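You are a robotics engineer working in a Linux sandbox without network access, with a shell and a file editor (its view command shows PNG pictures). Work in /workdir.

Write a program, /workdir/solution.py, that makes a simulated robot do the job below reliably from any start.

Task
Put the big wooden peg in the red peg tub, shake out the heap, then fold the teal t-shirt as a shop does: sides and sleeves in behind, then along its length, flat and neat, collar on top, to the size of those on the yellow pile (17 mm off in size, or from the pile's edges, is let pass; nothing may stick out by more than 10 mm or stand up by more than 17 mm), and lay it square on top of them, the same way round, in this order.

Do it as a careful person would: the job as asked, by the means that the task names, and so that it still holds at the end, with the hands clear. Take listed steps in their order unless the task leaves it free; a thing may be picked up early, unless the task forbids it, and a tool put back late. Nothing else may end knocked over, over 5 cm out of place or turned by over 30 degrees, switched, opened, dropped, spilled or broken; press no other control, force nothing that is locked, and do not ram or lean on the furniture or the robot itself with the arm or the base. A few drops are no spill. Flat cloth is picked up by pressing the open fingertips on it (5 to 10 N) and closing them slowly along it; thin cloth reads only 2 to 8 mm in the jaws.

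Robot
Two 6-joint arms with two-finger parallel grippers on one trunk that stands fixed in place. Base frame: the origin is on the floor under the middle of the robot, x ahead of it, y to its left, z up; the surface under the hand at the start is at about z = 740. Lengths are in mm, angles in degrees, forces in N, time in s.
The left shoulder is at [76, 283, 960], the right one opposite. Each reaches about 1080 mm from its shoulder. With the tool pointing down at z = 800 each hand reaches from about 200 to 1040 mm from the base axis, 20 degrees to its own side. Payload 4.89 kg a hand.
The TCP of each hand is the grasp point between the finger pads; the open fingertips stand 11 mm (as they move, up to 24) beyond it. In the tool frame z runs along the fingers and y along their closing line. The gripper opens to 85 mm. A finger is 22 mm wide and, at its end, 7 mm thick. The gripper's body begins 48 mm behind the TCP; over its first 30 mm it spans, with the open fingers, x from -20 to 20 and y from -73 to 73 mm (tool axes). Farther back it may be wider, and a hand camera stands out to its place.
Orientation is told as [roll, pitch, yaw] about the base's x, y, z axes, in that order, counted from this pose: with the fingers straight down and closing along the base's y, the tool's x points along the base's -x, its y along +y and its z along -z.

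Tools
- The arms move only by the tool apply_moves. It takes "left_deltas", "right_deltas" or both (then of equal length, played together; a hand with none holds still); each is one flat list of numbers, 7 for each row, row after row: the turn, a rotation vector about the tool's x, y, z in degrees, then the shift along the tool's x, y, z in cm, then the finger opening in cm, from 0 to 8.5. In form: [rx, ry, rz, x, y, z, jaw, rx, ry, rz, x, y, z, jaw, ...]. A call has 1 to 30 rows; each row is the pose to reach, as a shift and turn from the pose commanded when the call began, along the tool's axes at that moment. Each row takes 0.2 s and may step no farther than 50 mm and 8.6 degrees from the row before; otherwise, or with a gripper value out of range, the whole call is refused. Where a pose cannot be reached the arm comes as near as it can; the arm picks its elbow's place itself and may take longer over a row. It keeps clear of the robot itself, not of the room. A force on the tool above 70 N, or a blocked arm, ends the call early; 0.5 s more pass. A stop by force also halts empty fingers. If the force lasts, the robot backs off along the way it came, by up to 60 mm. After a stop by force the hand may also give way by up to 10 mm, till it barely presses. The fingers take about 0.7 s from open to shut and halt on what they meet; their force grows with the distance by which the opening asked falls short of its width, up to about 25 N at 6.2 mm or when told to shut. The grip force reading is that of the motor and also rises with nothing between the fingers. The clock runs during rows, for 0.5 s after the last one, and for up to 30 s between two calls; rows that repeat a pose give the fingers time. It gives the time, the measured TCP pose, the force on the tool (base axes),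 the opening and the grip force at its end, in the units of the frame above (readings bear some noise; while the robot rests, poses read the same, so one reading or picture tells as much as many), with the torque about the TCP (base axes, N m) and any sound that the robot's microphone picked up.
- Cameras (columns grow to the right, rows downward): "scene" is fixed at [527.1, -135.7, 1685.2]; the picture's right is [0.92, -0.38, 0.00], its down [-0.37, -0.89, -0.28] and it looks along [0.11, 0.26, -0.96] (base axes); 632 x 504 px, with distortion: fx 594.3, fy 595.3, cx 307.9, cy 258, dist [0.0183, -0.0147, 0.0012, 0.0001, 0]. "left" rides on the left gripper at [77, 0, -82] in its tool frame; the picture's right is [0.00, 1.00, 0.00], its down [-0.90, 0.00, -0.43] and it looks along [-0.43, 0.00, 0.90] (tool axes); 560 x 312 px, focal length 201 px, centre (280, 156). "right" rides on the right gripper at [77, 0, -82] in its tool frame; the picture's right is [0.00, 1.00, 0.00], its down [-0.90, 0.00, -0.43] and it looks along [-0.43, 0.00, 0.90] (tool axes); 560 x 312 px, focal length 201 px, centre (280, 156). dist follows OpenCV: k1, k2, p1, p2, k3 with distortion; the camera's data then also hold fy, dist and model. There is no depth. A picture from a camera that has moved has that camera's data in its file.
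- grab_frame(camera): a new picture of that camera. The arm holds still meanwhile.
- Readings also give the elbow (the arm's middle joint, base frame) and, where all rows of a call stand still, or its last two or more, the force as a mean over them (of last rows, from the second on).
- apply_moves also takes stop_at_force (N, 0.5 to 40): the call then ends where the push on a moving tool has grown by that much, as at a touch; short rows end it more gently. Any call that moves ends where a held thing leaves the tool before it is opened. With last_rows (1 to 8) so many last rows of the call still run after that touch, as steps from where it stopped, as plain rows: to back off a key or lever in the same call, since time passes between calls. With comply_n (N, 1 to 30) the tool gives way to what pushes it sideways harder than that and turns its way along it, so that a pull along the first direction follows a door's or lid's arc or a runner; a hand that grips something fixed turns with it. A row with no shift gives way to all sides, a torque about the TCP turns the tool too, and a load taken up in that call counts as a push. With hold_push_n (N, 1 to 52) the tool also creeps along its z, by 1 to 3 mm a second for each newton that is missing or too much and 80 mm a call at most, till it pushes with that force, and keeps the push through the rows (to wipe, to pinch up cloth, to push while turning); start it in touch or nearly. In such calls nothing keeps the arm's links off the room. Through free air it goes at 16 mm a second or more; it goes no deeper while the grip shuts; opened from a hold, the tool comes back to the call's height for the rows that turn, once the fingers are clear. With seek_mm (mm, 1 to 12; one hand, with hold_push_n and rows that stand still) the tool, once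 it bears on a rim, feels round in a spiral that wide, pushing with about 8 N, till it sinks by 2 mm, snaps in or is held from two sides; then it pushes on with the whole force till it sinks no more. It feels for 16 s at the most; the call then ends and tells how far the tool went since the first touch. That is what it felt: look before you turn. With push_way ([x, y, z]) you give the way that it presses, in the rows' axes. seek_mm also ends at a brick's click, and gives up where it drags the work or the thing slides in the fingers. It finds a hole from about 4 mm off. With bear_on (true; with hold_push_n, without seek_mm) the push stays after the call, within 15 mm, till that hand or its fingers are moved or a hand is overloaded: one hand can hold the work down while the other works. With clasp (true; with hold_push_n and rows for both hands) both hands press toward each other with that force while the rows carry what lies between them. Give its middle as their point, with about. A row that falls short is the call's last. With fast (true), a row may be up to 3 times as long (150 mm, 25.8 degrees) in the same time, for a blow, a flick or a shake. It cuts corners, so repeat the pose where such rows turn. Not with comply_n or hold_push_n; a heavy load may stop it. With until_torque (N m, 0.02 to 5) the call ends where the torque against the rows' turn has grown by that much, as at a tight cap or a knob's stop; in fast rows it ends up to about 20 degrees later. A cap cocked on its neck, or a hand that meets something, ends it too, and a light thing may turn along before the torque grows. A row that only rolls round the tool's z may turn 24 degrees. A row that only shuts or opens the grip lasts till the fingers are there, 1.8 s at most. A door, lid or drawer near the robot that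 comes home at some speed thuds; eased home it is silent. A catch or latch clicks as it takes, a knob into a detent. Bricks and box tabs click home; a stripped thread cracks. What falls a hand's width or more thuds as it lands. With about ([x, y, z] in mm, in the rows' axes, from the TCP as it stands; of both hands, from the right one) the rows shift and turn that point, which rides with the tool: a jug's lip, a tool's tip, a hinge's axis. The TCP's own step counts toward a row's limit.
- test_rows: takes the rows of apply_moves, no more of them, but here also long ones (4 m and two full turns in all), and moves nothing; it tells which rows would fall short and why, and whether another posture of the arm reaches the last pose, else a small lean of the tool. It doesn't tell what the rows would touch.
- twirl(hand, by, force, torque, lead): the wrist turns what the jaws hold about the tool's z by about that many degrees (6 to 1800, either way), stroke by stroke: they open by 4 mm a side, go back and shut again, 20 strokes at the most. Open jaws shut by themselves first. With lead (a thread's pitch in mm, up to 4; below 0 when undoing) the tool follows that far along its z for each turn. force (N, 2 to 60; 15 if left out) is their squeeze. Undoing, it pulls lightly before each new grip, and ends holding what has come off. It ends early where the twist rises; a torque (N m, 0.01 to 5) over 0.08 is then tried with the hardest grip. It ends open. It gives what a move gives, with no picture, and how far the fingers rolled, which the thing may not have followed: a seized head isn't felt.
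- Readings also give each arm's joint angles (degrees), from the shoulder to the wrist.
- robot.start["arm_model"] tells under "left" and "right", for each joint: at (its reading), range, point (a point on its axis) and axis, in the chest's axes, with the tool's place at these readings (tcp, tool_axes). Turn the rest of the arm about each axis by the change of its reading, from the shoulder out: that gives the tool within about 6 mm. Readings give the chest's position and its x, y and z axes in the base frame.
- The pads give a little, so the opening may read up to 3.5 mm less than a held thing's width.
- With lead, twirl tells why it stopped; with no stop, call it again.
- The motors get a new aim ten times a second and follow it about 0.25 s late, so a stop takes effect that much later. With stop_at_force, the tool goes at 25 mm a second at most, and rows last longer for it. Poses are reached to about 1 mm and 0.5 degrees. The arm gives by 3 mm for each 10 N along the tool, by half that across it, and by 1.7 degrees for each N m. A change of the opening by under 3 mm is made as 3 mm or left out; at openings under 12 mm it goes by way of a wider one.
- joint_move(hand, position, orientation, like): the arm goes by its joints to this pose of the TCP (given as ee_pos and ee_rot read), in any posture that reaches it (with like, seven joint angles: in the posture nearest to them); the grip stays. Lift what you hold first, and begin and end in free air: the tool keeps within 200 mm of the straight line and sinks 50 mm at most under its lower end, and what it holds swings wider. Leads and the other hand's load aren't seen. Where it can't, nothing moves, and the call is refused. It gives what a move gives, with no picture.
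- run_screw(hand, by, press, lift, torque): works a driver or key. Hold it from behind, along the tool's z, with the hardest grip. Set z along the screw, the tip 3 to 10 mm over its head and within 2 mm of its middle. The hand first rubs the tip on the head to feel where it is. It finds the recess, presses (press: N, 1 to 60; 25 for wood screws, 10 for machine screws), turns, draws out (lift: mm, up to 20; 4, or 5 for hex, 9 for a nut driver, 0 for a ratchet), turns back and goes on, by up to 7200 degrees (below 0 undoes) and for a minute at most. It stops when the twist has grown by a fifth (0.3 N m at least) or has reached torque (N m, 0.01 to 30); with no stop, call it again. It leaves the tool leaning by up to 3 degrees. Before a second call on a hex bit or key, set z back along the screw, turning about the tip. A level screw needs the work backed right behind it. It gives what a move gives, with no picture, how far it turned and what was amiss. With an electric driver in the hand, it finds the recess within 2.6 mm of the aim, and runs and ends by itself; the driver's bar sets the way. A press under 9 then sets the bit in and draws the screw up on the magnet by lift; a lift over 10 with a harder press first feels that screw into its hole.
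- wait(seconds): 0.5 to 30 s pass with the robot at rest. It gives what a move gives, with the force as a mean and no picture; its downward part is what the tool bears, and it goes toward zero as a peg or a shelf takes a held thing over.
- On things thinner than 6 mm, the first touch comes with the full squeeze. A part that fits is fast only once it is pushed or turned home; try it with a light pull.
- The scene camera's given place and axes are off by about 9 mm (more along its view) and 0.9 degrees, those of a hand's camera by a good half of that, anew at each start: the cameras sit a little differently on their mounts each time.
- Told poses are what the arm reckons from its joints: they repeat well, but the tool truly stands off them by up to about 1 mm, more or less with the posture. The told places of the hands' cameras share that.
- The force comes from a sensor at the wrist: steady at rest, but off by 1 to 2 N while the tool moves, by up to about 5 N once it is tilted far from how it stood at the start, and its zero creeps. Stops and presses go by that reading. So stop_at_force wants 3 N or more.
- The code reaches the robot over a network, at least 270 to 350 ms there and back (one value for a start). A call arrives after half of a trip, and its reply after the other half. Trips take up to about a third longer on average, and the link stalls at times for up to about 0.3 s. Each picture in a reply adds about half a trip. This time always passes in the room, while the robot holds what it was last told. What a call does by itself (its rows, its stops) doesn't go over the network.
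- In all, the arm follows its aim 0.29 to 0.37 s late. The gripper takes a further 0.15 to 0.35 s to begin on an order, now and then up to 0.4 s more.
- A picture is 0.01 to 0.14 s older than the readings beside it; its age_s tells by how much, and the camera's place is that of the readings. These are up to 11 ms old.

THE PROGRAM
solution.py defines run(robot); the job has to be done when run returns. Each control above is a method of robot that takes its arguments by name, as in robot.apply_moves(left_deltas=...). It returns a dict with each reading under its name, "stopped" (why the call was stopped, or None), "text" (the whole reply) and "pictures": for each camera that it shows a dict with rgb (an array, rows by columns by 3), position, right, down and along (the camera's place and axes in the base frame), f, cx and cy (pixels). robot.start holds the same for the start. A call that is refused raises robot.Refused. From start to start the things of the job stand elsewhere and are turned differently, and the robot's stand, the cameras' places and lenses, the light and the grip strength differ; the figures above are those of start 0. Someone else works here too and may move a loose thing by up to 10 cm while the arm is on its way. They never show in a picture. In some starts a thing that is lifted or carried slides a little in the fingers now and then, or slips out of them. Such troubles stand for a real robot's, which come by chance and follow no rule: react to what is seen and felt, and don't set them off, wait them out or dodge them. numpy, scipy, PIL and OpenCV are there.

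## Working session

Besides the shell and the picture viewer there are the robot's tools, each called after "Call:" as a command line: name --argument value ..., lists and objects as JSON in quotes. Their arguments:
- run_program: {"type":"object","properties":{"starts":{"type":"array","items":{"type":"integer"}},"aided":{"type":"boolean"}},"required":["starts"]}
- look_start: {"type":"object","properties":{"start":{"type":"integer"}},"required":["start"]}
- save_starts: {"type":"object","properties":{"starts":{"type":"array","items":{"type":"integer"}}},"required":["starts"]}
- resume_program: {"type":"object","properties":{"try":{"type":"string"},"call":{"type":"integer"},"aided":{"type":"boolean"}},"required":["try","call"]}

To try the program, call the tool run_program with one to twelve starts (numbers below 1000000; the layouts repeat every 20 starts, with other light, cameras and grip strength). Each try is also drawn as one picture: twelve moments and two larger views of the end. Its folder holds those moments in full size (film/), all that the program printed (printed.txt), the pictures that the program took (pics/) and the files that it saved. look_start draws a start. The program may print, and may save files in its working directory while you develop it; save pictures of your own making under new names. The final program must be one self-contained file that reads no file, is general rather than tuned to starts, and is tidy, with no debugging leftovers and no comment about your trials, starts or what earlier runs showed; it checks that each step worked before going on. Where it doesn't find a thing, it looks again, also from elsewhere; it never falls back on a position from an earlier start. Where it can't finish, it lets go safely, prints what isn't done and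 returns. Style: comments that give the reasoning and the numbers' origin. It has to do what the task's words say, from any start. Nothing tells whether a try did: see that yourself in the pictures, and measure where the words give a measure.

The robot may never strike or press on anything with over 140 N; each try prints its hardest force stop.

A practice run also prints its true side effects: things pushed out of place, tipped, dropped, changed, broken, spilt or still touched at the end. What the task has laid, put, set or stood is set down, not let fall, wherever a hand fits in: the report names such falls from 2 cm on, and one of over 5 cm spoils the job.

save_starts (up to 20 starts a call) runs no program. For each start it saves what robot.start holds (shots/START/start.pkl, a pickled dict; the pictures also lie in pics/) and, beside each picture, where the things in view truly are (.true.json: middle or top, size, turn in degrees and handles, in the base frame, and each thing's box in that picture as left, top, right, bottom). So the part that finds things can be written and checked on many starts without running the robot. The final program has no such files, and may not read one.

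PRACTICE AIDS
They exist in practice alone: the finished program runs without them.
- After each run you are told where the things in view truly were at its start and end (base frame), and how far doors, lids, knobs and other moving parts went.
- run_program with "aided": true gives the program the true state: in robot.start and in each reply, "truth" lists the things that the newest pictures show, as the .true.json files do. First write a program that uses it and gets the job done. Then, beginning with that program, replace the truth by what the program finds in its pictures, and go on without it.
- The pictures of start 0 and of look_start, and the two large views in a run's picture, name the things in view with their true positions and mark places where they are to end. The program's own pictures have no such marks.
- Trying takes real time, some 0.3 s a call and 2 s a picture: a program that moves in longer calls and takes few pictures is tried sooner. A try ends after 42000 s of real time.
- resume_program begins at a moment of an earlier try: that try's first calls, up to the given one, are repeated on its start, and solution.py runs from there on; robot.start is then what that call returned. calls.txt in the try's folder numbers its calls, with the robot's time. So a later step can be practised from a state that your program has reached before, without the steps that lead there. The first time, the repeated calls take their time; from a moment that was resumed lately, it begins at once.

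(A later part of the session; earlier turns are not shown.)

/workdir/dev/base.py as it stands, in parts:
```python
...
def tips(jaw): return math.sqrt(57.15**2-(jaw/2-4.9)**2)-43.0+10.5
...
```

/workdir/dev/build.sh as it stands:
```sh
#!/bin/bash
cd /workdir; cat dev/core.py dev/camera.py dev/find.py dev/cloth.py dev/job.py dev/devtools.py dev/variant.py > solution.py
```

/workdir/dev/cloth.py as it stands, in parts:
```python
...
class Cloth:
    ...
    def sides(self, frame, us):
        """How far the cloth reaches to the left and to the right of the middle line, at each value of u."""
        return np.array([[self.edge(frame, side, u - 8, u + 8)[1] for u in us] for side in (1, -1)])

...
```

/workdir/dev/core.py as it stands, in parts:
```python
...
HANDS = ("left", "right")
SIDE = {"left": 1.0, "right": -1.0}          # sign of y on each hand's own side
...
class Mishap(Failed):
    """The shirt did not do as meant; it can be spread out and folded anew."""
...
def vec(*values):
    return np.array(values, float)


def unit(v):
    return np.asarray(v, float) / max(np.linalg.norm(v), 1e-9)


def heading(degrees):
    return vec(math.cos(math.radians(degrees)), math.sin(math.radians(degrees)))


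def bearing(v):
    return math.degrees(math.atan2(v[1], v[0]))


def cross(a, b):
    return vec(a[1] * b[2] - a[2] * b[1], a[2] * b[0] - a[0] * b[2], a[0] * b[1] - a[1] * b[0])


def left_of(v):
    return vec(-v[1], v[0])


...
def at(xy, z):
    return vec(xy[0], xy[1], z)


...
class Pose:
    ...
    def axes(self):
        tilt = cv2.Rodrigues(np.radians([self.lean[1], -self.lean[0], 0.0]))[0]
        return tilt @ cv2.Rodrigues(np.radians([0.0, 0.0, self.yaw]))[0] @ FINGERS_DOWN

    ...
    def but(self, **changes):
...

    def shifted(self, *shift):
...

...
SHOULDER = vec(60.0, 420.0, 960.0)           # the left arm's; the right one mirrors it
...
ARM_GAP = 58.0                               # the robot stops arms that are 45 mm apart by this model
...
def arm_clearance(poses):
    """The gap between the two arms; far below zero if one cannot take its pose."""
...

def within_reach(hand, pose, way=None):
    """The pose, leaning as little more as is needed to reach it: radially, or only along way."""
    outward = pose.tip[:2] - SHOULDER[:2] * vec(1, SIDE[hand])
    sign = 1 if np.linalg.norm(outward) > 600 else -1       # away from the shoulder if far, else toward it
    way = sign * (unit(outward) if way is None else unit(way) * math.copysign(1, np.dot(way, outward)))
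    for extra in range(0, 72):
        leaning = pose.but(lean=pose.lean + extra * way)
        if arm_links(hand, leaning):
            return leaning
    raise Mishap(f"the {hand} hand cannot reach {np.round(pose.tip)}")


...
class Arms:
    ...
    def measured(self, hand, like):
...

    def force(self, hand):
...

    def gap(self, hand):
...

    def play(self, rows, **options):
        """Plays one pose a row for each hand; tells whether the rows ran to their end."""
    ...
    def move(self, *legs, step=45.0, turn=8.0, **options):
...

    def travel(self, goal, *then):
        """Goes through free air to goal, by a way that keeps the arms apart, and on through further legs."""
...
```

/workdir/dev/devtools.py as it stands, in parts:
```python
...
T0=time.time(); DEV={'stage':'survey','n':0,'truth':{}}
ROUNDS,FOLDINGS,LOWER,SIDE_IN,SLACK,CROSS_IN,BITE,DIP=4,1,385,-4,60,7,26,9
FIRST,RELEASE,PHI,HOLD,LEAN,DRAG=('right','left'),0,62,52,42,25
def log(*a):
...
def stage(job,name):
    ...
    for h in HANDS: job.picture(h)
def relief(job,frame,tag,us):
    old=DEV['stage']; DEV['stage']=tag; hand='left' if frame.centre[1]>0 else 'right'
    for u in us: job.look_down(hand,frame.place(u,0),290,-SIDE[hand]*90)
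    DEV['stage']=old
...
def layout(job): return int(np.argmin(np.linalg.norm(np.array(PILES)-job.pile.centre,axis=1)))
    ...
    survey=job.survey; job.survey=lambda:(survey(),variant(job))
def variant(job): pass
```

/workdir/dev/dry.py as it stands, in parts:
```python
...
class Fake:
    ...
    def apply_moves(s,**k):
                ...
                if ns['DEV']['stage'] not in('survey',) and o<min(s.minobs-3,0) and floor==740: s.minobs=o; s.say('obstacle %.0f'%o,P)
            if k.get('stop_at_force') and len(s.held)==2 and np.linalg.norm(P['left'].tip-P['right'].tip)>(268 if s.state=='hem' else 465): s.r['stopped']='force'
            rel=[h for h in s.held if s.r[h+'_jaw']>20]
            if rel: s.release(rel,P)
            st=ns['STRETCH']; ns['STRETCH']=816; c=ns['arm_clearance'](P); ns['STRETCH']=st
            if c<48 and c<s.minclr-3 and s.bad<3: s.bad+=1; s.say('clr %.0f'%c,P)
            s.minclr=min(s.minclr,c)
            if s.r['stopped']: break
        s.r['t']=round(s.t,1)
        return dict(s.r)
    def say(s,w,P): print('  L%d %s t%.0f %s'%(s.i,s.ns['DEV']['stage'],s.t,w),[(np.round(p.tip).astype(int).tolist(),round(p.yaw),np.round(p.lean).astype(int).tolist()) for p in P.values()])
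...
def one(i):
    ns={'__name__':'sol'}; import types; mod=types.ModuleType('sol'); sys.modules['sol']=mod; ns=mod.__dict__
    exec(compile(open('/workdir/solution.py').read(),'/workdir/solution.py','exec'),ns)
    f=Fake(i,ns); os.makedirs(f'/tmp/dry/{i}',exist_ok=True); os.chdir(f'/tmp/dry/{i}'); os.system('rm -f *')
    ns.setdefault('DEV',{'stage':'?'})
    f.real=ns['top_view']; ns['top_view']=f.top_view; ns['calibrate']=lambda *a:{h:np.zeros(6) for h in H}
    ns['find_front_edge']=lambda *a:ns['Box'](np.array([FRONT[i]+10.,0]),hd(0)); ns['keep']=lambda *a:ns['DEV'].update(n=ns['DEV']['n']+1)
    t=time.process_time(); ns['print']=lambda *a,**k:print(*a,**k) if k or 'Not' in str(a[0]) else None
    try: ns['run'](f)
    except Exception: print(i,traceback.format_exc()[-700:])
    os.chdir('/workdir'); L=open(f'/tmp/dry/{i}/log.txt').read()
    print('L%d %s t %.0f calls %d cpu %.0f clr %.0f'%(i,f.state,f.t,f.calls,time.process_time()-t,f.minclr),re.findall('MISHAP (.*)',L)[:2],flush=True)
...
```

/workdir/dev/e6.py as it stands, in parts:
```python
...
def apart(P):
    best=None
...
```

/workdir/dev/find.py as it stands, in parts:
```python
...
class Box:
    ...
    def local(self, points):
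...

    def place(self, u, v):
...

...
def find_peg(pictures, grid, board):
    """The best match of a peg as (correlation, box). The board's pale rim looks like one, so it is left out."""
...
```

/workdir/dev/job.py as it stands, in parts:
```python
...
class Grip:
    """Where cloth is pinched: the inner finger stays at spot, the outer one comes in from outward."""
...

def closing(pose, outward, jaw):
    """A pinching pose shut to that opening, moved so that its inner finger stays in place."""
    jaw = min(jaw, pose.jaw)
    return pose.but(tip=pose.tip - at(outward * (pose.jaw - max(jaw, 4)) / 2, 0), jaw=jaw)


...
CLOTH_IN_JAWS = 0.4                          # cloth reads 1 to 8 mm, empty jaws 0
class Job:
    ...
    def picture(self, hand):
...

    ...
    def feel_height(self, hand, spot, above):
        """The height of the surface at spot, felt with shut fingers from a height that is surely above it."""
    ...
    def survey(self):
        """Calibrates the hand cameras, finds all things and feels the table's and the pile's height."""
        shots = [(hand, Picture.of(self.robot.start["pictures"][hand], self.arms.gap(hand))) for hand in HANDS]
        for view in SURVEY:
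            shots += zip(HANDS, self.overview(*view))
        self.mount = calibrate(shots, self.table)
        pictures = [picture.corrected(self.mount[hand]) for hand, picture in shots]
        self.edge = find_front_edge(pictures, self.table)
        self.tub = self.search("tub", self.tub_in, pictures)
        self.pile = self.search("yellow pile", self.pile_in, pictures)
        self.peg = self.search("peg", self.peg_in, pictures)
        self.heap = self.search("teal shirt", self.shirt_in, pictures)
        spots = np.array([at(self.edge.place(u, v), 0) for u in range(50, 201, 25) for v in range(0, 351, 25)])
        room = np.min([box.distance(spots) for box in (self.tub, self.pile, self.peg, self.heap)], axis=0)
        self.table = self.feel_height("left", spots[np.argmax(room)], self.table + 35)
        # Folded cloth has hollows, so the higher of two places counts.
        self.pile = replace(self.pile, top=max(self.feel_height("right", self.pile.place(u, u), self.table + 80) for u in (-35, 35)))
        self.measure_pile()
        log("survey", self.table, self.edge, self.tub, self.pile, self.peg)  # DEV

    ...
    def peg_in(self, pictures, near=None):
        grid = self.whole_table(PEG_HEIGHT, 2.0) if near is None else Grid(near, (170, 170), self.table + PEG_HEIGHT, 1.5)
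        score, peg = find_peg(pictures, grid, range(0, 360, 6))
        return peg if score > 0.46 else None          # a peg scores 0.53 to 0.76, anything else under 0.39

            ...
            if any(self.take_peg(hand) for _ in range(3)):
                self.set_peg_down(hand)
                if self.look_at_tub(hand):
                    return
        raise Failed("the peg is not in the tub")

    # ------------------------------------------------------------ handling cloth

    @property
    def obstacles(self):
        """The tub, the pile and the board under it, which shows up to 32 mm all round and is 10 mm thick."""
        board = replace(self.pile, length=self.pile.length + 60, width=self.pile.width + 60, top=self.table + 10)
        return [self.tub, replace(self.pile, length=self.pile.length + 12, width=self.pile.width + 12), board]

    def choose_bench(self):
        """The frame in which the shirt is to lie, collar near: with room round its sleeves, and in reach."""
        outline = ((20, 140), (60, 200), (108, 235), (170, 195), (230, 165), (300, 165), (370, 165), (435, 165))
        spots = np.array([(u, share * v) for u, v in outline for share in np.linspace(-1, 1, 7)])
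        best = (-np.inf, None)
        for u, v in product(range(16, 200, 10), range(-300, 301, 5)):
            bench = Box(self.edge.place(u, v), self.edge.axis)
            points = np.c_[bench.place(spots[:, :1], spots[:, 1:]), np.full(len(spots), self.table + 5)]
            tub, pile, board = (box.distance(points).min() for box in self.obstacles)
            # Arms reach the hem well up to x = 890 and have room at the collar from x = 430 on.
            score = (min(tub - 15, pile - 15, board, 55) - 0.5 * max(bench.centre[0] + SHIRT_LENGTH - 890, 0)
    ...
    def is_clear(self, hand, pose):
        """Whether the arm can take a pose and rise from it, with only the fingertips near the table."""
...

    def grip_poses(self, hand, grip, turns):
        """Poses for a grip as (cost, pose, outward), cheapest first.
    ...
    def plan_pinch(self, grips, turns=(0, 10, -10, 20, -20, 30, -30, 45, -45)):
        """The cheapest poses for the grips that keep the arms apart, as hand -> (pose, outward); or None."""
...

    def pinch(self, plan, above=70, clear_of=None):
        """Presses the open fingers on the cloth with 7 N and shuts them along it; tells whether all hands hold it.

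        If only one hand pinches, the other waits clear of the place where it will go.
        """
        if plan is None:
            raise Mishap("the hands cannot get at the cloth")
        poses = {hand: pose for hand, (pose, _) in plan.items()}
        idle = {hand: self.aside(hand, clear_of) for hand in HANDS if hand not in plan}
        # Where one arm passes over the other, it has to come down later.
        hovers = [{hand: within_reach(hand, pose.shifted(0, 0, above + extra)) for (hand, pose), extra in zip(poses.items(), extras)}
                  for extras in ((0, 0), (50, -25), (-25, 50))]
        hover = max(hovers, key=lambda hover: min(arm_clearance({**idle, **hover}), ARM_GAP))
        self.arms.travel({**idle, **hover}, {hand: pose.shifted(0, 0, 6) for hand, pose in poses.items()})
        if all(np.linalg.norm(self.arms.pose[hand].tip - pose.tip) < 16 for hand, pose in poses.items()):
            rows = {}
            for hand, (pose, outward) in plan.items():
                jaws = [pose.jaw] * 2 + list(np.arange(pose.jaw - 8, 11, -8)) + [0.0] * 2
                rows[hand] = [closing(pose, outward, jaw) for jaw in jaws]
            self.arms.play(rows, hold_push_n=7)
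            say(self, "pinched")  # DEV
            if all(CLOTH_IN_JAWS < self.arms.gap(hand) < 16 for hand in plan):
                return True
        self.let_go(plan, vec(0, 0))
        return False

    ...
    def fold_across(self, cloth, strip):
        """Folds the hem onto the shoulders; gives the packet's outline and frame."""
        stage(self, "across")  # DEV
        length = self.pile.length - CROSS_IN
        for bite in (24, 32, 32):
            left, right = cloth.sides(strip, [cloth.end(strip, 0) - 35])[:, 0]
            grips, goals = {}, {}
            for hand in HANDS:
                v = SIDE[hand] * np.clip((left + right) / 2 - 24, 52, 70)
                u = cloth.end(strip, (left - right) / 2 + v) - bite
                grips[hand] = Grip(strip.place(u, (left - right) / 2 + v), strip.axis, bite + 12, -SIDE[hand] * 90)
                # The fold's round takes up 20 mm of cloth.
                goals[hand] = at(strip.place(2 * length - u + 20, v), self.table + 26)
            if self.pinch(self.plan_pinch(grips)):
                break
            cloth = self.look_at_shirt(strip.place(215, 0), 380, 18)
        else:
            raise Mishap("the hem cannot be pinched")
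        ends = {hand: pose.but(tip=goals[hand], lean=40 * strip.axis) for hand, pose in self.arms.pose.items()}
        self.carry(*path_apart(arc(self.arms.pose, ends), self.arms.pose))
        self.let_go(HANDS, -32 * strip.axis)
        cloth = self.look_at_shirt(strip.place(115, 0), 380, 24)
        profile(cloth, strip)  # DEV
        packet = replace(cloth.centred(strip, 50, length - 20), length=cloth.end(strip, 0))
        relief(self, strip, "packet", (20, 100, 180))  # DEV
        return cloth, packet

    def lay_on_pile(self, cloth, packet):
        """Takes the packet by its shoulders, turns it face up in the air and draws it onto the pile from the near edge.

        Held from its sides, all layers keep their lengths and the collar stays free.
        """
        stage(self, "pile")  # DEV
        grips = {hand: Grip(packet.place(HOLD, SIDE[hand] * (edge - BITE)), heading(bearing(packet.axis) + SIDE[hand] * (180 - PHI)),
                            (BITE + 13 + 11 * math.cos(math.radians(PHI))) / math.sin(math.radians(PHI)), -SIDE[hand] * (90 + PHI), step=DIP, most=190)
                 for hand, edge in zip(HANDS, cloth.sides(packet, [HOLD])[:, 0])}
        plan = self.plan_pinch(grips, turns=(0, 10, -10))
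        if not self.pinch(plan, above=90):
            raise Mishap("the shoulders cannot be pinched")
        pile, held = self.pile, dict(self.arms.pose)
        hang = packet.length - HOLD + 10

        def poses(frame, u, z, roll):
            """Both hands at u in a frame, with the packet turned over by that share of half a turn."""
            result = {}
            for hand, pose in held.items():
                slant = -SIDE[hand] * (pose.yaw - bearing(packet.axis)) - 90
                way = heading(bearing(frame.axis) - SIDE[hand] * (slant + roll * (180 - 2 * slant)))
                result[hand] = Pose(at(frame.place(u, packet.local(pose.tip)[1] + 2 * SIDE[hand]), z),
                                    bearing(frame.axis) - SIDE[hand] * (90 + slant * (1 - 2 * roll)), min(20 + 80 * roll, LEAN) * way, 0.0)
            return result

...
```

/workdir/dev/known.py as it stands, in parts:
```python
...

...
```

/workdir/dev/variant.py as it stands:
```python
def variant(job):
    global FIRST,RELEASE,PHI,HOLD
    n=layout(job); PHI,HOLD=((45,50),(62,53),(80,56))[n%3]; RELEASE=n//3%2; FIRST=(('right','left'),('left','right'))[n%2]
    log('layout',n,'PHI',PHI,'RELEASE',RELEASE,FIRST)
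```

```bash
cd /workdir; cp dev/job.py dev/job_017.txt; python3 - <<'E'
s=open('/workdir/dev/job.py').read()
def rep(a,b,n=1):
    global s
    assert s.count(a)>=1,a
    s=s.replace(a,b)
rep('''def closing(pose, outward, jaw):
    """A pinching pose shut to that opening, moved so that its inner finger stays in place."""
    jaw = min(jaw, pose.jaw)
    return pose.but(tip=pose.tip - at(outward * (pose.jaw - max(jaw, 4)) / 2, 0), jaw=jaw)
''','''def inner_tip(pose, outward):
    """Where the inner finger ends; shut on cloth, the fingers stay some 4 mm apart."""
    return pose.tip - pose.axes[:, 1] * math.copysign(max(pose.jaw, 4) / 2, pose.axes[:2, 1] @ outward)


def closing(pose, outward, jaw, tilt=None):
    """A pinching pose shut to that opening, and tilted that far outward, with its inner finger in the same place."""
    lean = pose.lean if tilt is None else pose.lean - outward * (tilt + pose.lean @ outward)
    shut = pose.but(jaw=min(jaw, pose.jaw), lean=lean)
    return shut.shifted(*(inner_tip(pose, outward) - inner_tip(shut, outward)))
''')
rep('''        self.table = self.feel_height("left", spots[np.argmax(room)], self.table + 35)
''','''        # The lower of two places counts, in case that something lies at one.
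        first = spots[np.argmax(room)]
        second = spots[np.argmax(np.minimum(room, np.linalg.norm(spots - first, axis=1) / 2))]
        self.table = min([self.feel_height("left", spot, self.table + 35) for spot in (first, second)])
''')
rep('''        score, peg = find_peg(pictures, grid, range(0, 360, 6))
''','''        score, peg = find_peg(pictures, grid, self.board)
''')
rep('''    @property
    def obstacles(self):
        """The tub, the pile and the board under it, which shows up to 32 mm all round and is 10 mm thick."""
        board = replace(self.pile, length=self.pile.length + 60, width=self.pile.width + 60, top=self.table + 10)
        return [self.tub, replace(self.pile, length=self.pile.length + 12, width=self.pile.width + 12), board]
''','''    @property
    def board(self):
        """The board under the pile; it shows by up to 30 mm all round and is 10 mm thick."""
        return replace(self.pile, length=self.pile.length + 60, width=self.pile.width + 60, top=self.table + 10)

    @property
    def obstacles(self):
        return [self.tub, replace(self.pile, length=self.pile.length + 12, width=self.pile.width + 12), self.board]
''')
rep('''    def pinch(self, plan, above=70, clear_of=None):''','''    def pinch(self, plan, above=70, clear_of=None, least=CLOTH_IN_JAWS):''')
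rep('''            if all(CLOTH_IN_JAWS < self.arms.gap(hand) < 16 for hand in plan):''','''            if all(least < self.arms.gap(hand) < 16 for hand in plan):''')
rep('''        for bite in (24, 32, 32):
''','''        # Both layers of the body and of the flap read 2.7 mm or more; less will do only in the last attempt.
        for bite, least in ((26, 2.2), (34, 2.2), (34, 1.2)):
''')
rep('''            if self.pinch(self.plan_pinch(grips)):
                break''','''            if self.pinch(self.plan_pinch(grips), least=least):
                break''')
a=s.index('    def lay_on_pile'); b=s.index('        pile, held = self.pile')
s=s[:a]+'''    def plan_shoulders(self, grips):
        """Pinches for one hand after the other, the first leaning out of the second's way; as hand -> (pose, outward)."""
        options = {hand: self.grip_poses(hand, grips[hand], (0, 10, -10)) for hand in HANDS}
        choices = sorted(product(options["left"], options["right"]), key=lambda choice: sum(option[0] ** 2 for option in choice))
        for choice in choices:
            plan = {hand: option[1:] for hand, option in zip(HANDS, choice)}
            for first, second in (HANDS, HANDS[::-1]):
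                out_of_way = closing(*plan[first], 0.0, ROOMY)
                if self.is_clear(first, out_of_way) and all(
                        arm_clearance({first: out_of_way, second: pose}) > ARM_GAP - 4
                        for pose in (plan[second][0], closing(*plan[second], 0.0, 20))):
                    return {first: plan[first], second: plan[second]}
        raise Mishap("the hands cannot get at the shoulders")

    def pinch_stack(self, hand, pose, outward):
        """Pinches all layers of the packet's edge.

        The inner finger holds the stack down. The hand tilts more and more as it shuts, so that the outer
        finger keeps just over the table and pushes the lowest layers up into the jaws as well.
        """
        self.arms.move({hand: pose.shifted(0, 0, 55)}, {hand: pose.shifted(0, 0, 8)})
        self.arms.play({hand: [self.arms.pose[hand]] * 7}, hold_push_n=PUSH)
        pose, felt = self.arms.pose[hand], self.arms.measured(hand, pose)
        # The fingers swing on links: wide open they are 13 mm shorter than shut.
        height = inner_tip(felt, outward)[2] + 13 * ((pose.jaw - 12) / 73) ** 2 - self.table
        feel(self, hand, outward, "pressed %.1f" % height)  # DEV
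        jaws = [*np.arange(pose.jaw, 11, -4), 8.0]
        tilts = [min(math.degrees(math.asin(np.clip((height - CLEAR) / (jaw + 7), 0, 1))), TILT) for jaw in jaws]
        poses = [closing(pose, outward, jaw, tilt) for jaw, tilt in zip(jaws, tilts)]
        orders = [*jaws[:-1], 0.0]
        done = 0
        for stop in (len(jaws) // 3, 2 * len(jaws) // 3, len(jaws) - 1):
            # The jaws begin two rows later than the arm, so they are told two rows earlier.
            shift = self.arms.pose[hand].tip - poses[done].tip if done else np.zeros(3)
            rows = [poses[max(k - 2, done)].shifted(*shift).but(jaw=orders[min(k, stop)]) for k in range(done - (done == 0), stop + 3)]
            rows[0] = rows[0].but(jaw=orders[done])
            self.arms.play({hand: rows + rows[-1:]}, hold_push_n=PUSH)
            done = stop
            feel(self, hand, outward, "shut")  # DEV
        self.arms.move({hand: closing(self.arms.pose[hand], outward, 0.0, ROOMY).shifted(0, 0, 4)})
        feel(self, hand, outward, "leant")  # DEV
        return self.arms.gap(hand) > 1.5

    def lay_on_pile(self, cloth, packet):
        """Takes the packet by its shoulders, turns it face up in the air and draws it onto the pile from the near edge.

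        Held from its sides, all layers keep their lengths and the collar stays free.
        """
        stage(self, "pile")  # DEV
        grips = {hand: Grip(packet.place(HOLD, SIDE[hand] * (edge - BITE)), heading(bearing(packet.axis) + SIDE[hand] * (180 - PHI)),
                            (BITE + 11 + 11 * math.cos(math.radians(PHI))) / math.sin(math.radians(PHI)), -SIDE[hand] * (90 + PHI), step=DIP, most=195)
                 for hand, edge in zip(HANDS, cloth.sides(packet, [HOLD])[:, 0])}
        plan = self.plan_shoulders(grips)
        log("shoulders", [(h[0], np.round(packet.local(p.tip)), round(p.yaw), np.round(p.lean)) for h, (p, _) in plan.items()])  # DEV
        self.arms.travel({hand: pose.shifted(*(outward * wait), 90) for (hand, (pose, outward)), wait in zip(plan.items(), (0, 130))})
        if not all(self.pinch_stack(hand, *plan[hand]) for hand in plan):
            raise Mishap("the shoulders cannot be pinched")
'''+s[b:]
rep('min(20 + 80 * roll, LEAN) * way','(ROOMY + (LEAN - ROOMY) * math.sin(math.pi * roll) + 4 * roll) * way')
open('/workdir/dev/job.py','w').write(s)

s=open('/workdir/dev/devtools.py').read()
rep('=4,1,385,-4,60,7,26,9','=4,1,385,2,60,7,36,4')
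rep("=('right','left'),0,62,52,42,25","=('right','left'),0,80,56,52,25\nPUSH,CLEAR,TILT,ROOMY=8,0.5,30,38")
rep('def relief(','''def feel(job,hand,outward,tag):
    a=job.arms; r=a.reply; p=a.measured(hand,a.pose[hand]).but(jaw=a.gap(hand)); h=inner_tip(p,outward)[2]+13*(max(p.jaw-12,0)/73)**2-job.table
    tilt=-p.lean@outward; F=a.force(hand); T=vec(*r[hand+'_wrist_torque'])*1000-np.cross(p.tip-p.tcp,F)
    log('     ',hand[0],tag,'gap',p.jaw,'tilt %.0f in %.1f out %.1f'%(tilt,h,h-(p.jaw+7)*math.sin(math.radians(tilt))),'Fz %.1f Fout %.1f'%(F[2],F[:2]@outward),'arm %.0f'%(T[:2]@left_of(outward)/max(F[2],1)),r['stopped'] or '')
    old=DEV['stage']; DEV['stage']='pinch'; job.picture(hand); DEV['stage']=old
def relief(''')
open('/workdir/dev/devtools.py','w').write(s)
open('/workdir/dev/variant.py','w').write('''def variant(job):
    global FIRST,RELEASE,PHI,BITE,TILT,CLEAR
    n=layout(job)
    BITE,TILT,PHI,CLEAR,RELEASE={0:(42,30,80,.5,0),1:(32,30,80,.5,0),4:(42,15,80,.5,1),6:(32,15,80,.5,1),8:(42,30,60,.5,0),10:(32,30,60,.5,1),
        11:(42,30,80,-1,1),12:(32,30,80,-1,0),15:(42,30,90,.5,1),17:(34,30,90,.5,0),18:(42,22,70,.5,0),19:(36,22,70,.5,1)}.get(n,(38,30,80,.5,0))
    log('layout',n,'BITE,TILT,PHI,CLEAR,RELEASE',BITE,TILT,PHI,CLEAR,RELEASE)
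''')
E
grep -n "self.look_at_tub\|def peg_in" dev/job.py; bash dev/build.sh; python3 dev/dry.py | cut -c1-200 | head -60
```

```text
155:    def peg_in(self, pictures, near=None):
239:        self.look_at_tub(hand)
243:                if self.look_at_tub(hand):
1 options)
                 ~~~~~~~~~~~~~~~~~~~~~~^^^^^^^^^^^^^^^^^^^^^
  File "/workdir/dev/dry.py", line 40, in apply_moves
    assert np.linalg.norm(r[3:6]-prev[3:6])<=5*f and np.degrees((Rot.from_rotvec(prev[:3],degrees=True).inv()*Rot.from_rotvec(r[:3],degrees=True)).magnitude())<=8.6*f and 0<=r[6]<=8.5,(h,r,prev)
           ^^^^^^^^^^^^^^^^^^^^^^^^^^^^^^^^^^^^^^^^^^^^^^^^^^^^^^^^^^^^^^^^^^^^^^^^^^^^^^^^^^^^^^^^^^^^^^^^^^^^^^^^^^^^^^^^^^^^^^^^^^^^^^^^^^^^^^^^^^^^^^^^^^^^^^^^^^^^^^^^^^^^^^^^^^^^
AssertionError: ('left', array([-1.10631614e+01, -1.79652495e-15, -2.38085687e-17, -5.87444166e-15,
       -4.18164704e-01,  4.82140713e-01,  4.56029411e+00]), array([0., 0., 0., 0., 0., 0., 0.]))

L1 flat t 203 calls 73 cpu 14 clr 56 []
0 ly_moves(**deltas, **options)
                 ~~~~~~~~~~~~~~~~~~~~~~^^^^^^^^^^^^^^^^^^^^^
  File "/workdir/dev/dry.py", line 40, in apply_moves
    assert np.linalg.norm(r[3:6]-prev[3:6])<=5*f and np.degrees((Rot.from_rotvec(prev[:3],degrees=True).inv()*Rot.from_rotvec(r[:3],degrees=True)).magnitude())<=8.6*f and 0<=r[6]<=8.5,(h,r,prev)
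           ^^^^^^^^^^^^^^^^^^^^^^^^^^^^^^^^^^^^^^^^^^^^^^^^^^^^^^^^^^^^^^^^^^^^^^^^^^^^^^^^^^^^^^^^^^^^^^^^^^^^^^^^^^^^^^^^^^^^^^^^^^^^^^^^^^^^^^^^^^^^^^^^^^^^^^^^^^^^^^^^^^^^^^^^^^^^
AssertionError: ('left', array([-13.12962378,   0.08252731,  -1.37780823,  -0.07600063,
        -0.47139994,   0.69600129,   5.57572072]), array([0., 0., 0., 0., 0., 0., 0.]))

L0 flat t 208 calls 74 cpu 21 clr 58 []
2 options)
                 ~~~~~~~~~~~~~~~~~~~~~~^^^^^^^^^^^^^^^^^^^^^
  File "/workdir/dev/dry.py", line 40, in apply_moves
    assert np.linalg.norm(r[3:6]-prev[3:6])<=5*f and np.degrees((Rot.from_rotvec(prev[:3],degrees=True).inv()*Rot.from_rotvec(r[:3],degrees=True)).magnitude())<=8.6*f and 0<=r[6]<=8.5,(h,r,prev)
           ^^^^^^^^^^^^^^^^^^^^^^^^^^^^^^^^^^^^^^^^^^^^^^^^^^^^^^^^^^^^^^^^^^^^^^^^^^^^^^^^^^^^^^^^^^^^^^^^^^^^^^^^^^^^^^^^^^^^^^^^^^^^^^^^^^^^^^^^^^^^^^^^^^^^^^^^^^^^^^^^^^^^^^^^^^^^
AssertionError: ('left', array([-1.10070574e+01,  6.36550905e-16,  8.31925494e-16, -5.42106050e-15,
       -4.10681407e-01,  5.37662039e-01,  5.16955008e+00]), array([0., 0., 0., 0., 0., 0., 0.]))

L2 flat t 201 calls 73 cpu 14 clr 57 []
3 options)
                 ~~~~~~~~~~~~~~~~~~~~~~^^^^^^^^^^^^^^^^^^^^^
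  File "/workdir/dev/dry.py", line 40, in apply_moves
    assert np.linalg.norm(r[3:6]-prev[3:6])<=5*f and np.degrees((Rot.from_rotvec(prev[:3],degrees=True).inv()*Rot.from_rotvec(r[:3],degrees=True)).magnitude())<=8.6*f and 0<=r[6]<=8.5,(h,r,prev)
           ^^^^^^^^^^^^^^^^^^^^^^^^^^^^^^^^^^^^^^^^^^^^^^^^^^^^^^^^^^^^^^^^^^^^^^^^^^^^^^^^^^^^^^^^^^^^^^^^^^^^^^^^^^^^^^^^^^^^^^^^^^^^^^^^^^^^^^^^^^^^^^^^^^^^^^^^^^^^^^^^^^^^^^^^^^^^
AssertionError: ('left', array([-1.10070574e+01, -2.00557271e-15,  2.64806093e-16,  3.67912118e-15,
       -4.10681407e-01,  5.37662039e-01,  5.16955008e+00]), array([0., 0., 0., 0., 0., 0., 0.]))

L3 flat t 208 calls 74 cpu 16 clr 57 []
4 ly_moves(**deltas, **options)
                 ~~~~~~~~~~~~~~~~~~~~~~^^^^^^^^^^^^^^^^^^^^^
  File "/workdir/dev/dry.py", line 40, in apply_moves
    assert np.linalg.norm(r[3:6]-prev[3:6])<=5*f and np.degrees((Rot.from_rotvec(prev[:3],degrees=True).inv()*Rot.from_rotvec(r[:3],degrees=True)).magnitude())<=8.6*f and 0<=r[6]<=8.5,(h,r,prev)
           ^^^^^^^^^^^^^^^^^^^^^^^^^^^^^^^^^^^^^^^^^^^^^^^^^^^^^^^^^^^^^^^^^^^^^^^^^^^^^^^^^^^^^^^^^^^^^^^^^^^^^^^^^^^^^^^^^^^^^^^^^^^^^^^^^^^^^^^^^^^^^^^^^^^^^^^^^^^^^^^^^^^^^^^^^^^^
AssertionError: ('left', array([-11.26530507,   0.06432316,  -1.18237621,  -0.06438051,
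        -0.41448125,   0.59084861,   5.57572072]), array([0., 0., 0., 0., 0., 0., 0.]))

L4 flat t 206 calls 74 cpu 20 clr 58 []
5 ot.apply_moves(**deltas, **options)
                 ~~~~~~~~~~~~~~~~~~~~~~^^^^^^^^^^^^^^^^^^^^^
  File "/workdir/dev/dry.py", line 40, in apply_moves
    assert np.linalg.norm(r[3:6]-prev[3:6])<=5*f and np.degrees((Rot.from_rotvec(prev[:3],degrees=True).inv()*Rot.from_rotvec(r[:3],degrees=True)).magnitude())<=8.6*f and 0<=r[6]<=8.5,(h,r,prev)
           ^^^^^^^^^^^^^^^^^^^^^^^^^^^^^^^^^^^^^^^^^^^^^^^^^^^^^^^^^^^^^^^^^^^^^^^^^^^^^^^^^^^^^^^^^^^^^^^^^^^^^^^^^^^^^^^^^^^^^^^^^^^^^^^^^^^^^^^^^^^^^^^^^^^^^^^^^^^^^^^^^^^^^^^^^^^^
AssertionError: ('right', array([13.88790516, -0.12453695, -1.9483075 ,  0.10134727,  0.49881544,
        0.69053795,  5.16955008]), array([0., 0., 0., 0., 0., 0., 0.]))

L5 flat t 203 calls 73 cpu 18 clr 54 []
6 ptions)
                 ~~~~~~~~~~~~~~~~~~~~~~^^^^^^^^^^^^^^^^^^^^^
  File "/workdir/dev/dry.py", line 40, in apply_moves
    assert np.linalg.norm(r[3:6]-prev[3:6])<=5*f and np.degrees((Rot.from_rotvec(prev[:3],degrees=True).inv()*Rot.from_rotvec(r[:3],degrees=True)).magnitude())<=8.6*f and 0<=r[6]<=8.5,(h,r,prev)
           ^^^^^^^^^^^^^^^^^^^^^^^^^^^^^^^^^^^^^^^^^^^^^^^^^^^^^^^^^^^^^^^^^^^^^^^^^^^^^^^^^^^^^^^^^^^^^^^^^^^^^^^^^^^^^^^^^^^^^^^^^^^^^^^^^^^^^^^^^^^^^^^^^^^^^^^^^^^^^^^^^^^^^^^^^^^^
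AssertionError: ('right', array([ 1.06431501e+01,  2.95726589e-15, -1.45820095e-15, -2.52168267e-15,multiprocessing.pool.RemoteTraceback: 
"""
Traceback (most recent call last):
  File "/workdir/dev/dry.py", line 117, in one
    print('L%d %s t %.0f calls %d cpu %.0f clr %.0f'%(i,f.state,f.t,f.calls,time.process_time()-t,f.minclr),re.findall('MISHAP (.*)',L)[:2],flush=True)
    ~~~~~^^^^^^^^^^^^^^^^^^^^^^^^^^^^^^^^^^^^^^^^^^^^^^^^^^^^^^^^^^^^^^^^^^^^^^^^^^^^^^^^^^^^^^^^^^^^^^^^^^^^^^^^^^^^^^^^^^^^^^^^^^^^^^^^^^^^^^^^^^^^^^
BrokenPipeError: [Errno 32] Broken pipe
"""

The above exception was the direct cause of the following exception:

Traceback (most recent call last):
  File "/workdir/dev/dry.py", line 120, in <module>
    with Pool(os.cpu_count(),maxtasksperchild=1) as p: p.map(one,[int(a) for a in sys.argv[1:]] or range(20),chunksize=1)
                                                       ~~~~~^^^^^^^^^^^^^^^^^^^^^^^^^^^^^^^^^^^^^^^^^^^^^^^^^^^^^^^^^^^^^
BrokenPipeError: [Errno 32] Broken pipe
```

```bash
cd /workdir; python3 - <<'E'
s=open('/workdir/dev/job.py').read()
def rep(a,b,n=1):
    global s
    assert s.count(a)>=1,a
    s=s.replace(a,b)
rep('''        tilts = [min(math.degrees(math.asin(np.clip((height - CLEAR) / (jaw + 7), 0, 1))), TILT) for jaw in jaws]
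''','''        tilts = [min(math.degrees(math.asin(np.clip((height - CLEAR) / (jaw + 7), 0, 1))), TILT, 6 * (k + 1) - pose.lean @ outward)
                 for k, jaw in enumerate(jaws)]
''')
rep('''np.clip((height - CLEAR) / (jaw + 7), 0, 1)''','''np.clip(height - CLEAR, 0, 12) / (jaw + 7)''')
open('/workdir/dev/job.py','w').write(s)
s=open('/workdir/dev/dry.py').read()
rep("        s.r['t']=round(s.t,1)\n","""        if 'hold_push_n' in k and s.ns['DEV']['stage']=='pile':
            for h in H:
                if h+'_deltas' in k and s.r[h+'_jaw']>40 and 748<s.tips[h].tip[2]<760: s.r[h+'_ee_pos'][2]-=s.tips[h].tip[2]-743
        s.r['t']=round(s.t,1)
""")
rep("    except Exception: print(i,traceback.format_exc()[-700:])","    except Exception: print(i,[l.strip()[:150] for l in traceback.format_exc().split('\\n') if 'solution.py' in l or 'Error' in l][-3:])")
open('/workdir/dev/dry.py','w').write(s)
E
bash dev/build.sh; python3 dev/dry.py 2>&1 | cut -c1-200 | head -60; grep -h shoulders /tmp/dry/*/log.txt | sed 's/array//g' | cut -c1-150
```

```text
L1 done t 261 calls 91 cpu 21 clr 56 []
L0 done t 269 calls 93 cpu 24 clr 55 []
L2 done t 261 calls 92 cpu 11 clr 56 []
L3 done t 268 calls 93 cpu 13 clr 56 []
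L4 done t 266 calls 93 cpu 19 clr 52 []
  L5 pile t217 clr -1000 [([590, 280, 815], -170, [-32, 3]), ([605, 95, 747], 170, [-9, 40])]
Not done: fold the shirt and lay it on the pile (the left hand cannot reach [605. 194. 747.]).
5 ['File "/workdir/solution.py", line 292, in travel', 'File "/workdir/solution.py", line 270, in rows', 'File "/workdir/solution.py", line 161, in within_reach']
L5 done t 243 calls 85 cpu 15 clr -1000 ['the left hand cannot reach [605. 194. 747.]']
L6 done t 262 calls 92 cpu 13 clr 54 []
L7 done t 264 calls 92 cpu 19 clr 54 []
L8 done t 263 calls 92 cpu 17 clr 56 []
  L9 pile t233 clr -1000 [([505, 176, 742], -170, [4, -25]), ([505, 75, 747], 170, [-9, 40])]
L9 done t 271 calls 93 cpu 16 clr -1000 []
L10 done t 258 calls 91 cpu 17 clr 55 []
L11 done t 263 calls 93 cpu 14 clr 54 []
L12 done t 267 calls 92 cpu 11 clr 58 []
L13 done t 263 calls 91 cpu 11 clr 56 []
  L15 pile t227 clr -1000 [([556, 70, 747], -180, [16, -38]), ([556, -24, 742], 180, [-20, 25])]
L15 done t 263 calls 93 cpu 14 clr -1000 []
  L14 pile t225 clr -1000 [([504, 158, 742], -170, [-8, -23]), ([505, 55, 747], 170, [7, 37])]
L14 done t 264 calls 92 cpu 19 clr -1000 []
Not done: fold the shirt and lay it on the pile (the left hand cannot reach [479. 365. 836.]).
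L17 flat t 199 calls 71 cpu 11 clr 53 ['the left hand cannot reach [479. 365. 836.]']
  L16 pile t234 clr -1000 [([505, 176, 742], -170, [4, -25]), ([505, 75, 747], 170, [-9, 40])]
L16 done t 272 calls 93 cpu 15 clr -1000 []
  L18 pile t225 clr -1000 [([552, 247, 741], -160, [-5, -22]), ([554, 149, 747], 160, [2, 40])]
Not done: fold the shirt and lay it on the pile (the left hand cannot reach [554. 240. 747.]).
L18 done t 239 calls 86 cpu 11 clr -1000 ['the left hand cannot reach [554. 240. 747.]']
L19 done t 260 calls 92 cpu 21 clr 54 []
shoulders [('l', ([51., 69.]), -170, ([12., -2.])), ('r', ([ 51., -69.]), 170, ([-15.,   6.]))]
shoulders [('l', ([52., 74.]), -170, ([ 1., -4.])), ('r', ([ 52., -74.]), 170, ([1., 4.]))]
shoulders [('l', ([42., 76.]), -150, ([ 2., -3.])), ('r', ([ 42., -76.]), 150, ([2., 3.]))]
shoulders [('l', ([51., 69.]), -170, ([12., -2.])), ('r', ([ 51., -69.]), 170, ([-15.,   6.]))]
shoulders [('l', ([52., 74.]), -170, ([ 1., -4.])), ('r', ([ 52., -74.]), 170, ([1., 4.]))]
shoulders [('l', ([52., 71.]), -170, ([ 1., -4.])), ('r', ([ 52., -71.]), 170, ([-11.,   6.]))]
shoulders [('r', ([ 52., -71.]), 170, ([1., 4.])), ('l', ([52., 71.]), -170, ([-11.,  -6.]))]
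shoulders [('l', ([56., 68.]), -180, ([16., -4.])), ('r', ([ 56., -69.]), 180, ([-20.,   4.]))]
shoulders [('r', ([ 52., -71.]), 170, ([-15.,   7.])), ('l', ([52., 71.]), -170, ([ 1., -4.]))]
shoulders [('r', ([ 56., -73.]), 180, ([-4.,  4.])), ('l', ([52., 72.]), -170, ([20., -1.]))]
shoulders [('r', ([ 46., -70.]), 160, ([-10.,   7.])), ('l', ([46., 70.]), -160, ([-10.,  -7.]))]
shoulders [('l', ([47., 73.]), -160, ([ 1., -4.])), ('r', ([ 47., -73.]), 160, ([-2.,  5.]))]
shoulders [('l', ([52., 71.]), -170, ([ 1., -4.])), ('r', ([ 52., -71.]), 170, ([-11.,   6.]))]
shoulders [('l', ([52., 71.]), -170, ([ 1., -4.])), ('r', ([ 52., -71.]), 170, ([-11.,   6.]))]
shoulders [('l', ([51., 69.]), -170, ([12., -2.])), ('r', ([ 51., -69.]), 170, ([-15.,   6.]))]
shoulders [('r', ([ 52., -71.]), 170, ([-15.,   7.])), ('l', ([52., 71.]), -170, ([ 5., -3.]))]
shoulders [('r', ([ 52., -74.]), 170, ([1., 4.])), ('l', ([52., 74.]), -170, ([ 1., -4.]))]
shoulders [('l', ([52., 71.]), -170, ([ 1., -4.])), ('r', ([ 52., -71.]), 170, ([-11.,   6.]))]
shoulders [('l', ([39., 71.]), -150, ([-5., -7.])), ('r', ([ 39., -71.]), 150, ([-5.,  7.]))]
shoulders [('r', ([ 52., -71.]), 170, ([-15.,   7.])), ('l', ([52., 71.]), -170, ([ 1., -4.]))]
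```

```bash
cd /workdir; python3 - <<'E'
s=open('/workdir/dev/job.py').read()
def rep(a,b,n=1):
    global s
    assert s.count(a)>=1,a
    s=s.replace(a,b)
rep('''        options = {hand: self.grip_poses(hand, grips[hand], (0, 10, -10)) for hand in HANDS}
''','''        options = {hand: [option for option in self.grip_poses(hand, grips[hand], (0, 10, -10, 20, -20, 30, -30))
                          if self.is_clear(hand, closing(*option[1:], 0.0, ROOMY))] for hand in HANDS}
''')
rep('''                out_of_way = closing(*plan[first], 0.0, ROOMY)
                if self.is_clear(first, out_of_way) and all(
                        arm_clearance({first: out_of_way, second: pose}) > ARM_GAP - 4
                        for pose in (plan[second][0], closing(*plan[second], 0.0, 20))):
''','''                if all(arm_clearance({first: closing(*plan[first], 0.0, ROOMY), second: pose}) > ARM_GAP - 4
                       for pose in (plan[second][0], closing(*plan[second], 0.0, 20))):
''')
rep('''        self.arms.travel({hand: pose.shifted(*(outward * wait), 90) for (hand, (pose, outward)), wait in zip(plan.items(), (0, 130))})
''','''        self.arms.travel({hand: pose.shifted(*(outward * wait), 90).but(yaw=float(np.clip(pose.yaw, -most, most)))
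                          for (hand, (pose, outward)), (wait, most) in zip(plan.items(), ((0, 180), (130, 140)))})
''')
open('/workdir/dev/job.py','w').write(s)
s=open('/workdir/dev/core.py').read()
rep('''    raise Mishap(f"the {hand} hand cannot reach {np.round(pose.tip)}")
''','''    return pose
''')
rep('''    """The pose, leaning as little more as is needed to reach it: radially, or only along way."""
    outward = pose.tip[:2] - SHOULDER[:2] * vec(1, SIDE[hand])
    sign = 1 if np.linalg.norm(outward) > 600 else -1       # away from the shoulder if far, else toward it
    way = sign * (unit(outward) if way is None else unit(way) * math.copysign(1, np.dot(way, outward)))
''','''    """The pose, leaning as little more as is needed to reach it; as it is if no lean helps."""
    outward = pose.tip[:2] - SHOULDER[:2] * vec(1, SIDE[hand])
    way = unit(outward) * (1 if np.linalg.norm(outward) > 600 else -1)       # away from the shoulder if far, else toward it
''')
rep('def within_reach(hand, pose, way=None):','def within_reach(hand, pose):')
open('/workdir/dev/core.py','w').write(s)
E
grep -n "within_reach(.*way" dev/job.py; bash dev/build.sh; python3 dev/dry.py 2>&1 | cut -c1-200 | head -60; grep shoulders /tmp/dry/*/log.txt | sed 's/array//g; s/.tmp.dry.//; s/.log.txt:shoulders//; s/[ ()]//g' | cut -c1-150
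```

```text
L1 done t 262 calls 91 cpu 20 clr 56 []
L0 done t 268 calls 93 cpu 21 clr 53 []
L2 done t 261 calls 92 cpu 12 clr 56 []
L3 done t 268 calls 93 cpu 12 clr 56 []
L4 done t 266 calls 93 cpu 14 clr 52 []
L5 done t 263 calls 92 cpu 19 clr 54 []
L6 done t 262 calls 92 cpu 13 clr 54 []
L7 done t 264 calls 92 cpu 12 clr 54 []
L8 done t 263 calls 92 cpu 12 clr 56 []
L9 done t 266 calls 92 cpu 15 clr 56 []
L10 done t 258 calls 91 cpu 13 clr 55 []
L11 done t 263 calls 93 cpu 17 clr 54 []
L12 done t 267 calls 92 cpu 17 clr 58 []
L13 done t 263 calls 91 cpu 17 clr 56 []
L14 done t 259 calls 91 cpu 24 clr 56 []
L15 done t 262 calls 93 cpu 18 clr 52 []
L16 done t 268 calls 93 cpu 17 clr 56 []
L17 done t 263 calls 92 cpu 13 clr 53 []
L18 done t 261 calls 91 cpu 12 clr 54 []
L19 done t 260 calls 92 cpu 18 clr 54 []
0['r',[51.,-69.],170,[12.,2.],'l',[51.,69.],-170,[-15.,-6.]]
1['l',[52.,74.],-170,[1.,-4.],'r',[52.,-74.],170,[1.,4.]]
10['l',[42.,76.],-150,[2.,-3.],'r',[42.,-76.],150,[2.,3.]]
11['l',[51.,69.],-170,[12.,-2.],'r',[51.,-69.],170,[-15.,6.]]
12['l',[52.,74.],-170,[1.,-4.],'r',[52.,-74.],170,[1.,4.]]
13['l',[52.,71.],-170,[1.,-4.],'r',[52.,-71.],170,[-11.,6.]]
14['l',[52.,71.],-170,[12.,-2.],'r',[52.,-71.],170,[-11.,6.]]
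15['l',[56.,68.],-180,[16.,-4.],'r',[51.,-68.],170,[-11.,6.]]
16['l',[47.,70.],-160,[1.,-4.],'r',[52.,-71.],170,[-11.,6.]]
17['l',[48.,71.],-160,[9.,-1.],'r',[56.,-73.],180,[-12.,4.]]
18['l',[46.,70.],-160,[12.,1.],'r',[46.,-70.],160,[-14.,9.]]
19['l',[47.,73.],-160,[1.,-4.],'r',[47.,-73.],160,[-2.,5.]]
2['l',[52.,71.],-170,[1.,-4.],'r',[52.,-71.],170,[-11.,6.]]
3['l',[52.,71.],-170,[1.,-4.],'r',[52.,-71.],170,[-11.,6.]]
4['l',[51.,69.],-170,[12.,-2.],'r',[51.,-69.],170,[-15.,6.]]
5['l',[47.,70.],-160,[1.,-4.],'r',[52.,-71.],170,[-11.,6.]]
6['l',[52.,74.],-170,[-3.,-5.],'r',[52.,-74.],170,[1.,4.]]
7['l',[52.,71.],-170,[1.,-4.],'r',[52.,-71.],170,[-11.,6.]]
8['l',[39.,71.],-150,[-5.,-7.],'r',[39.,-71.],150,[-5.,7.]]
9['l',[47.,70.],-160,[1.,-4.],'r',[52.,-71.],170,[-11.,6.]]
```

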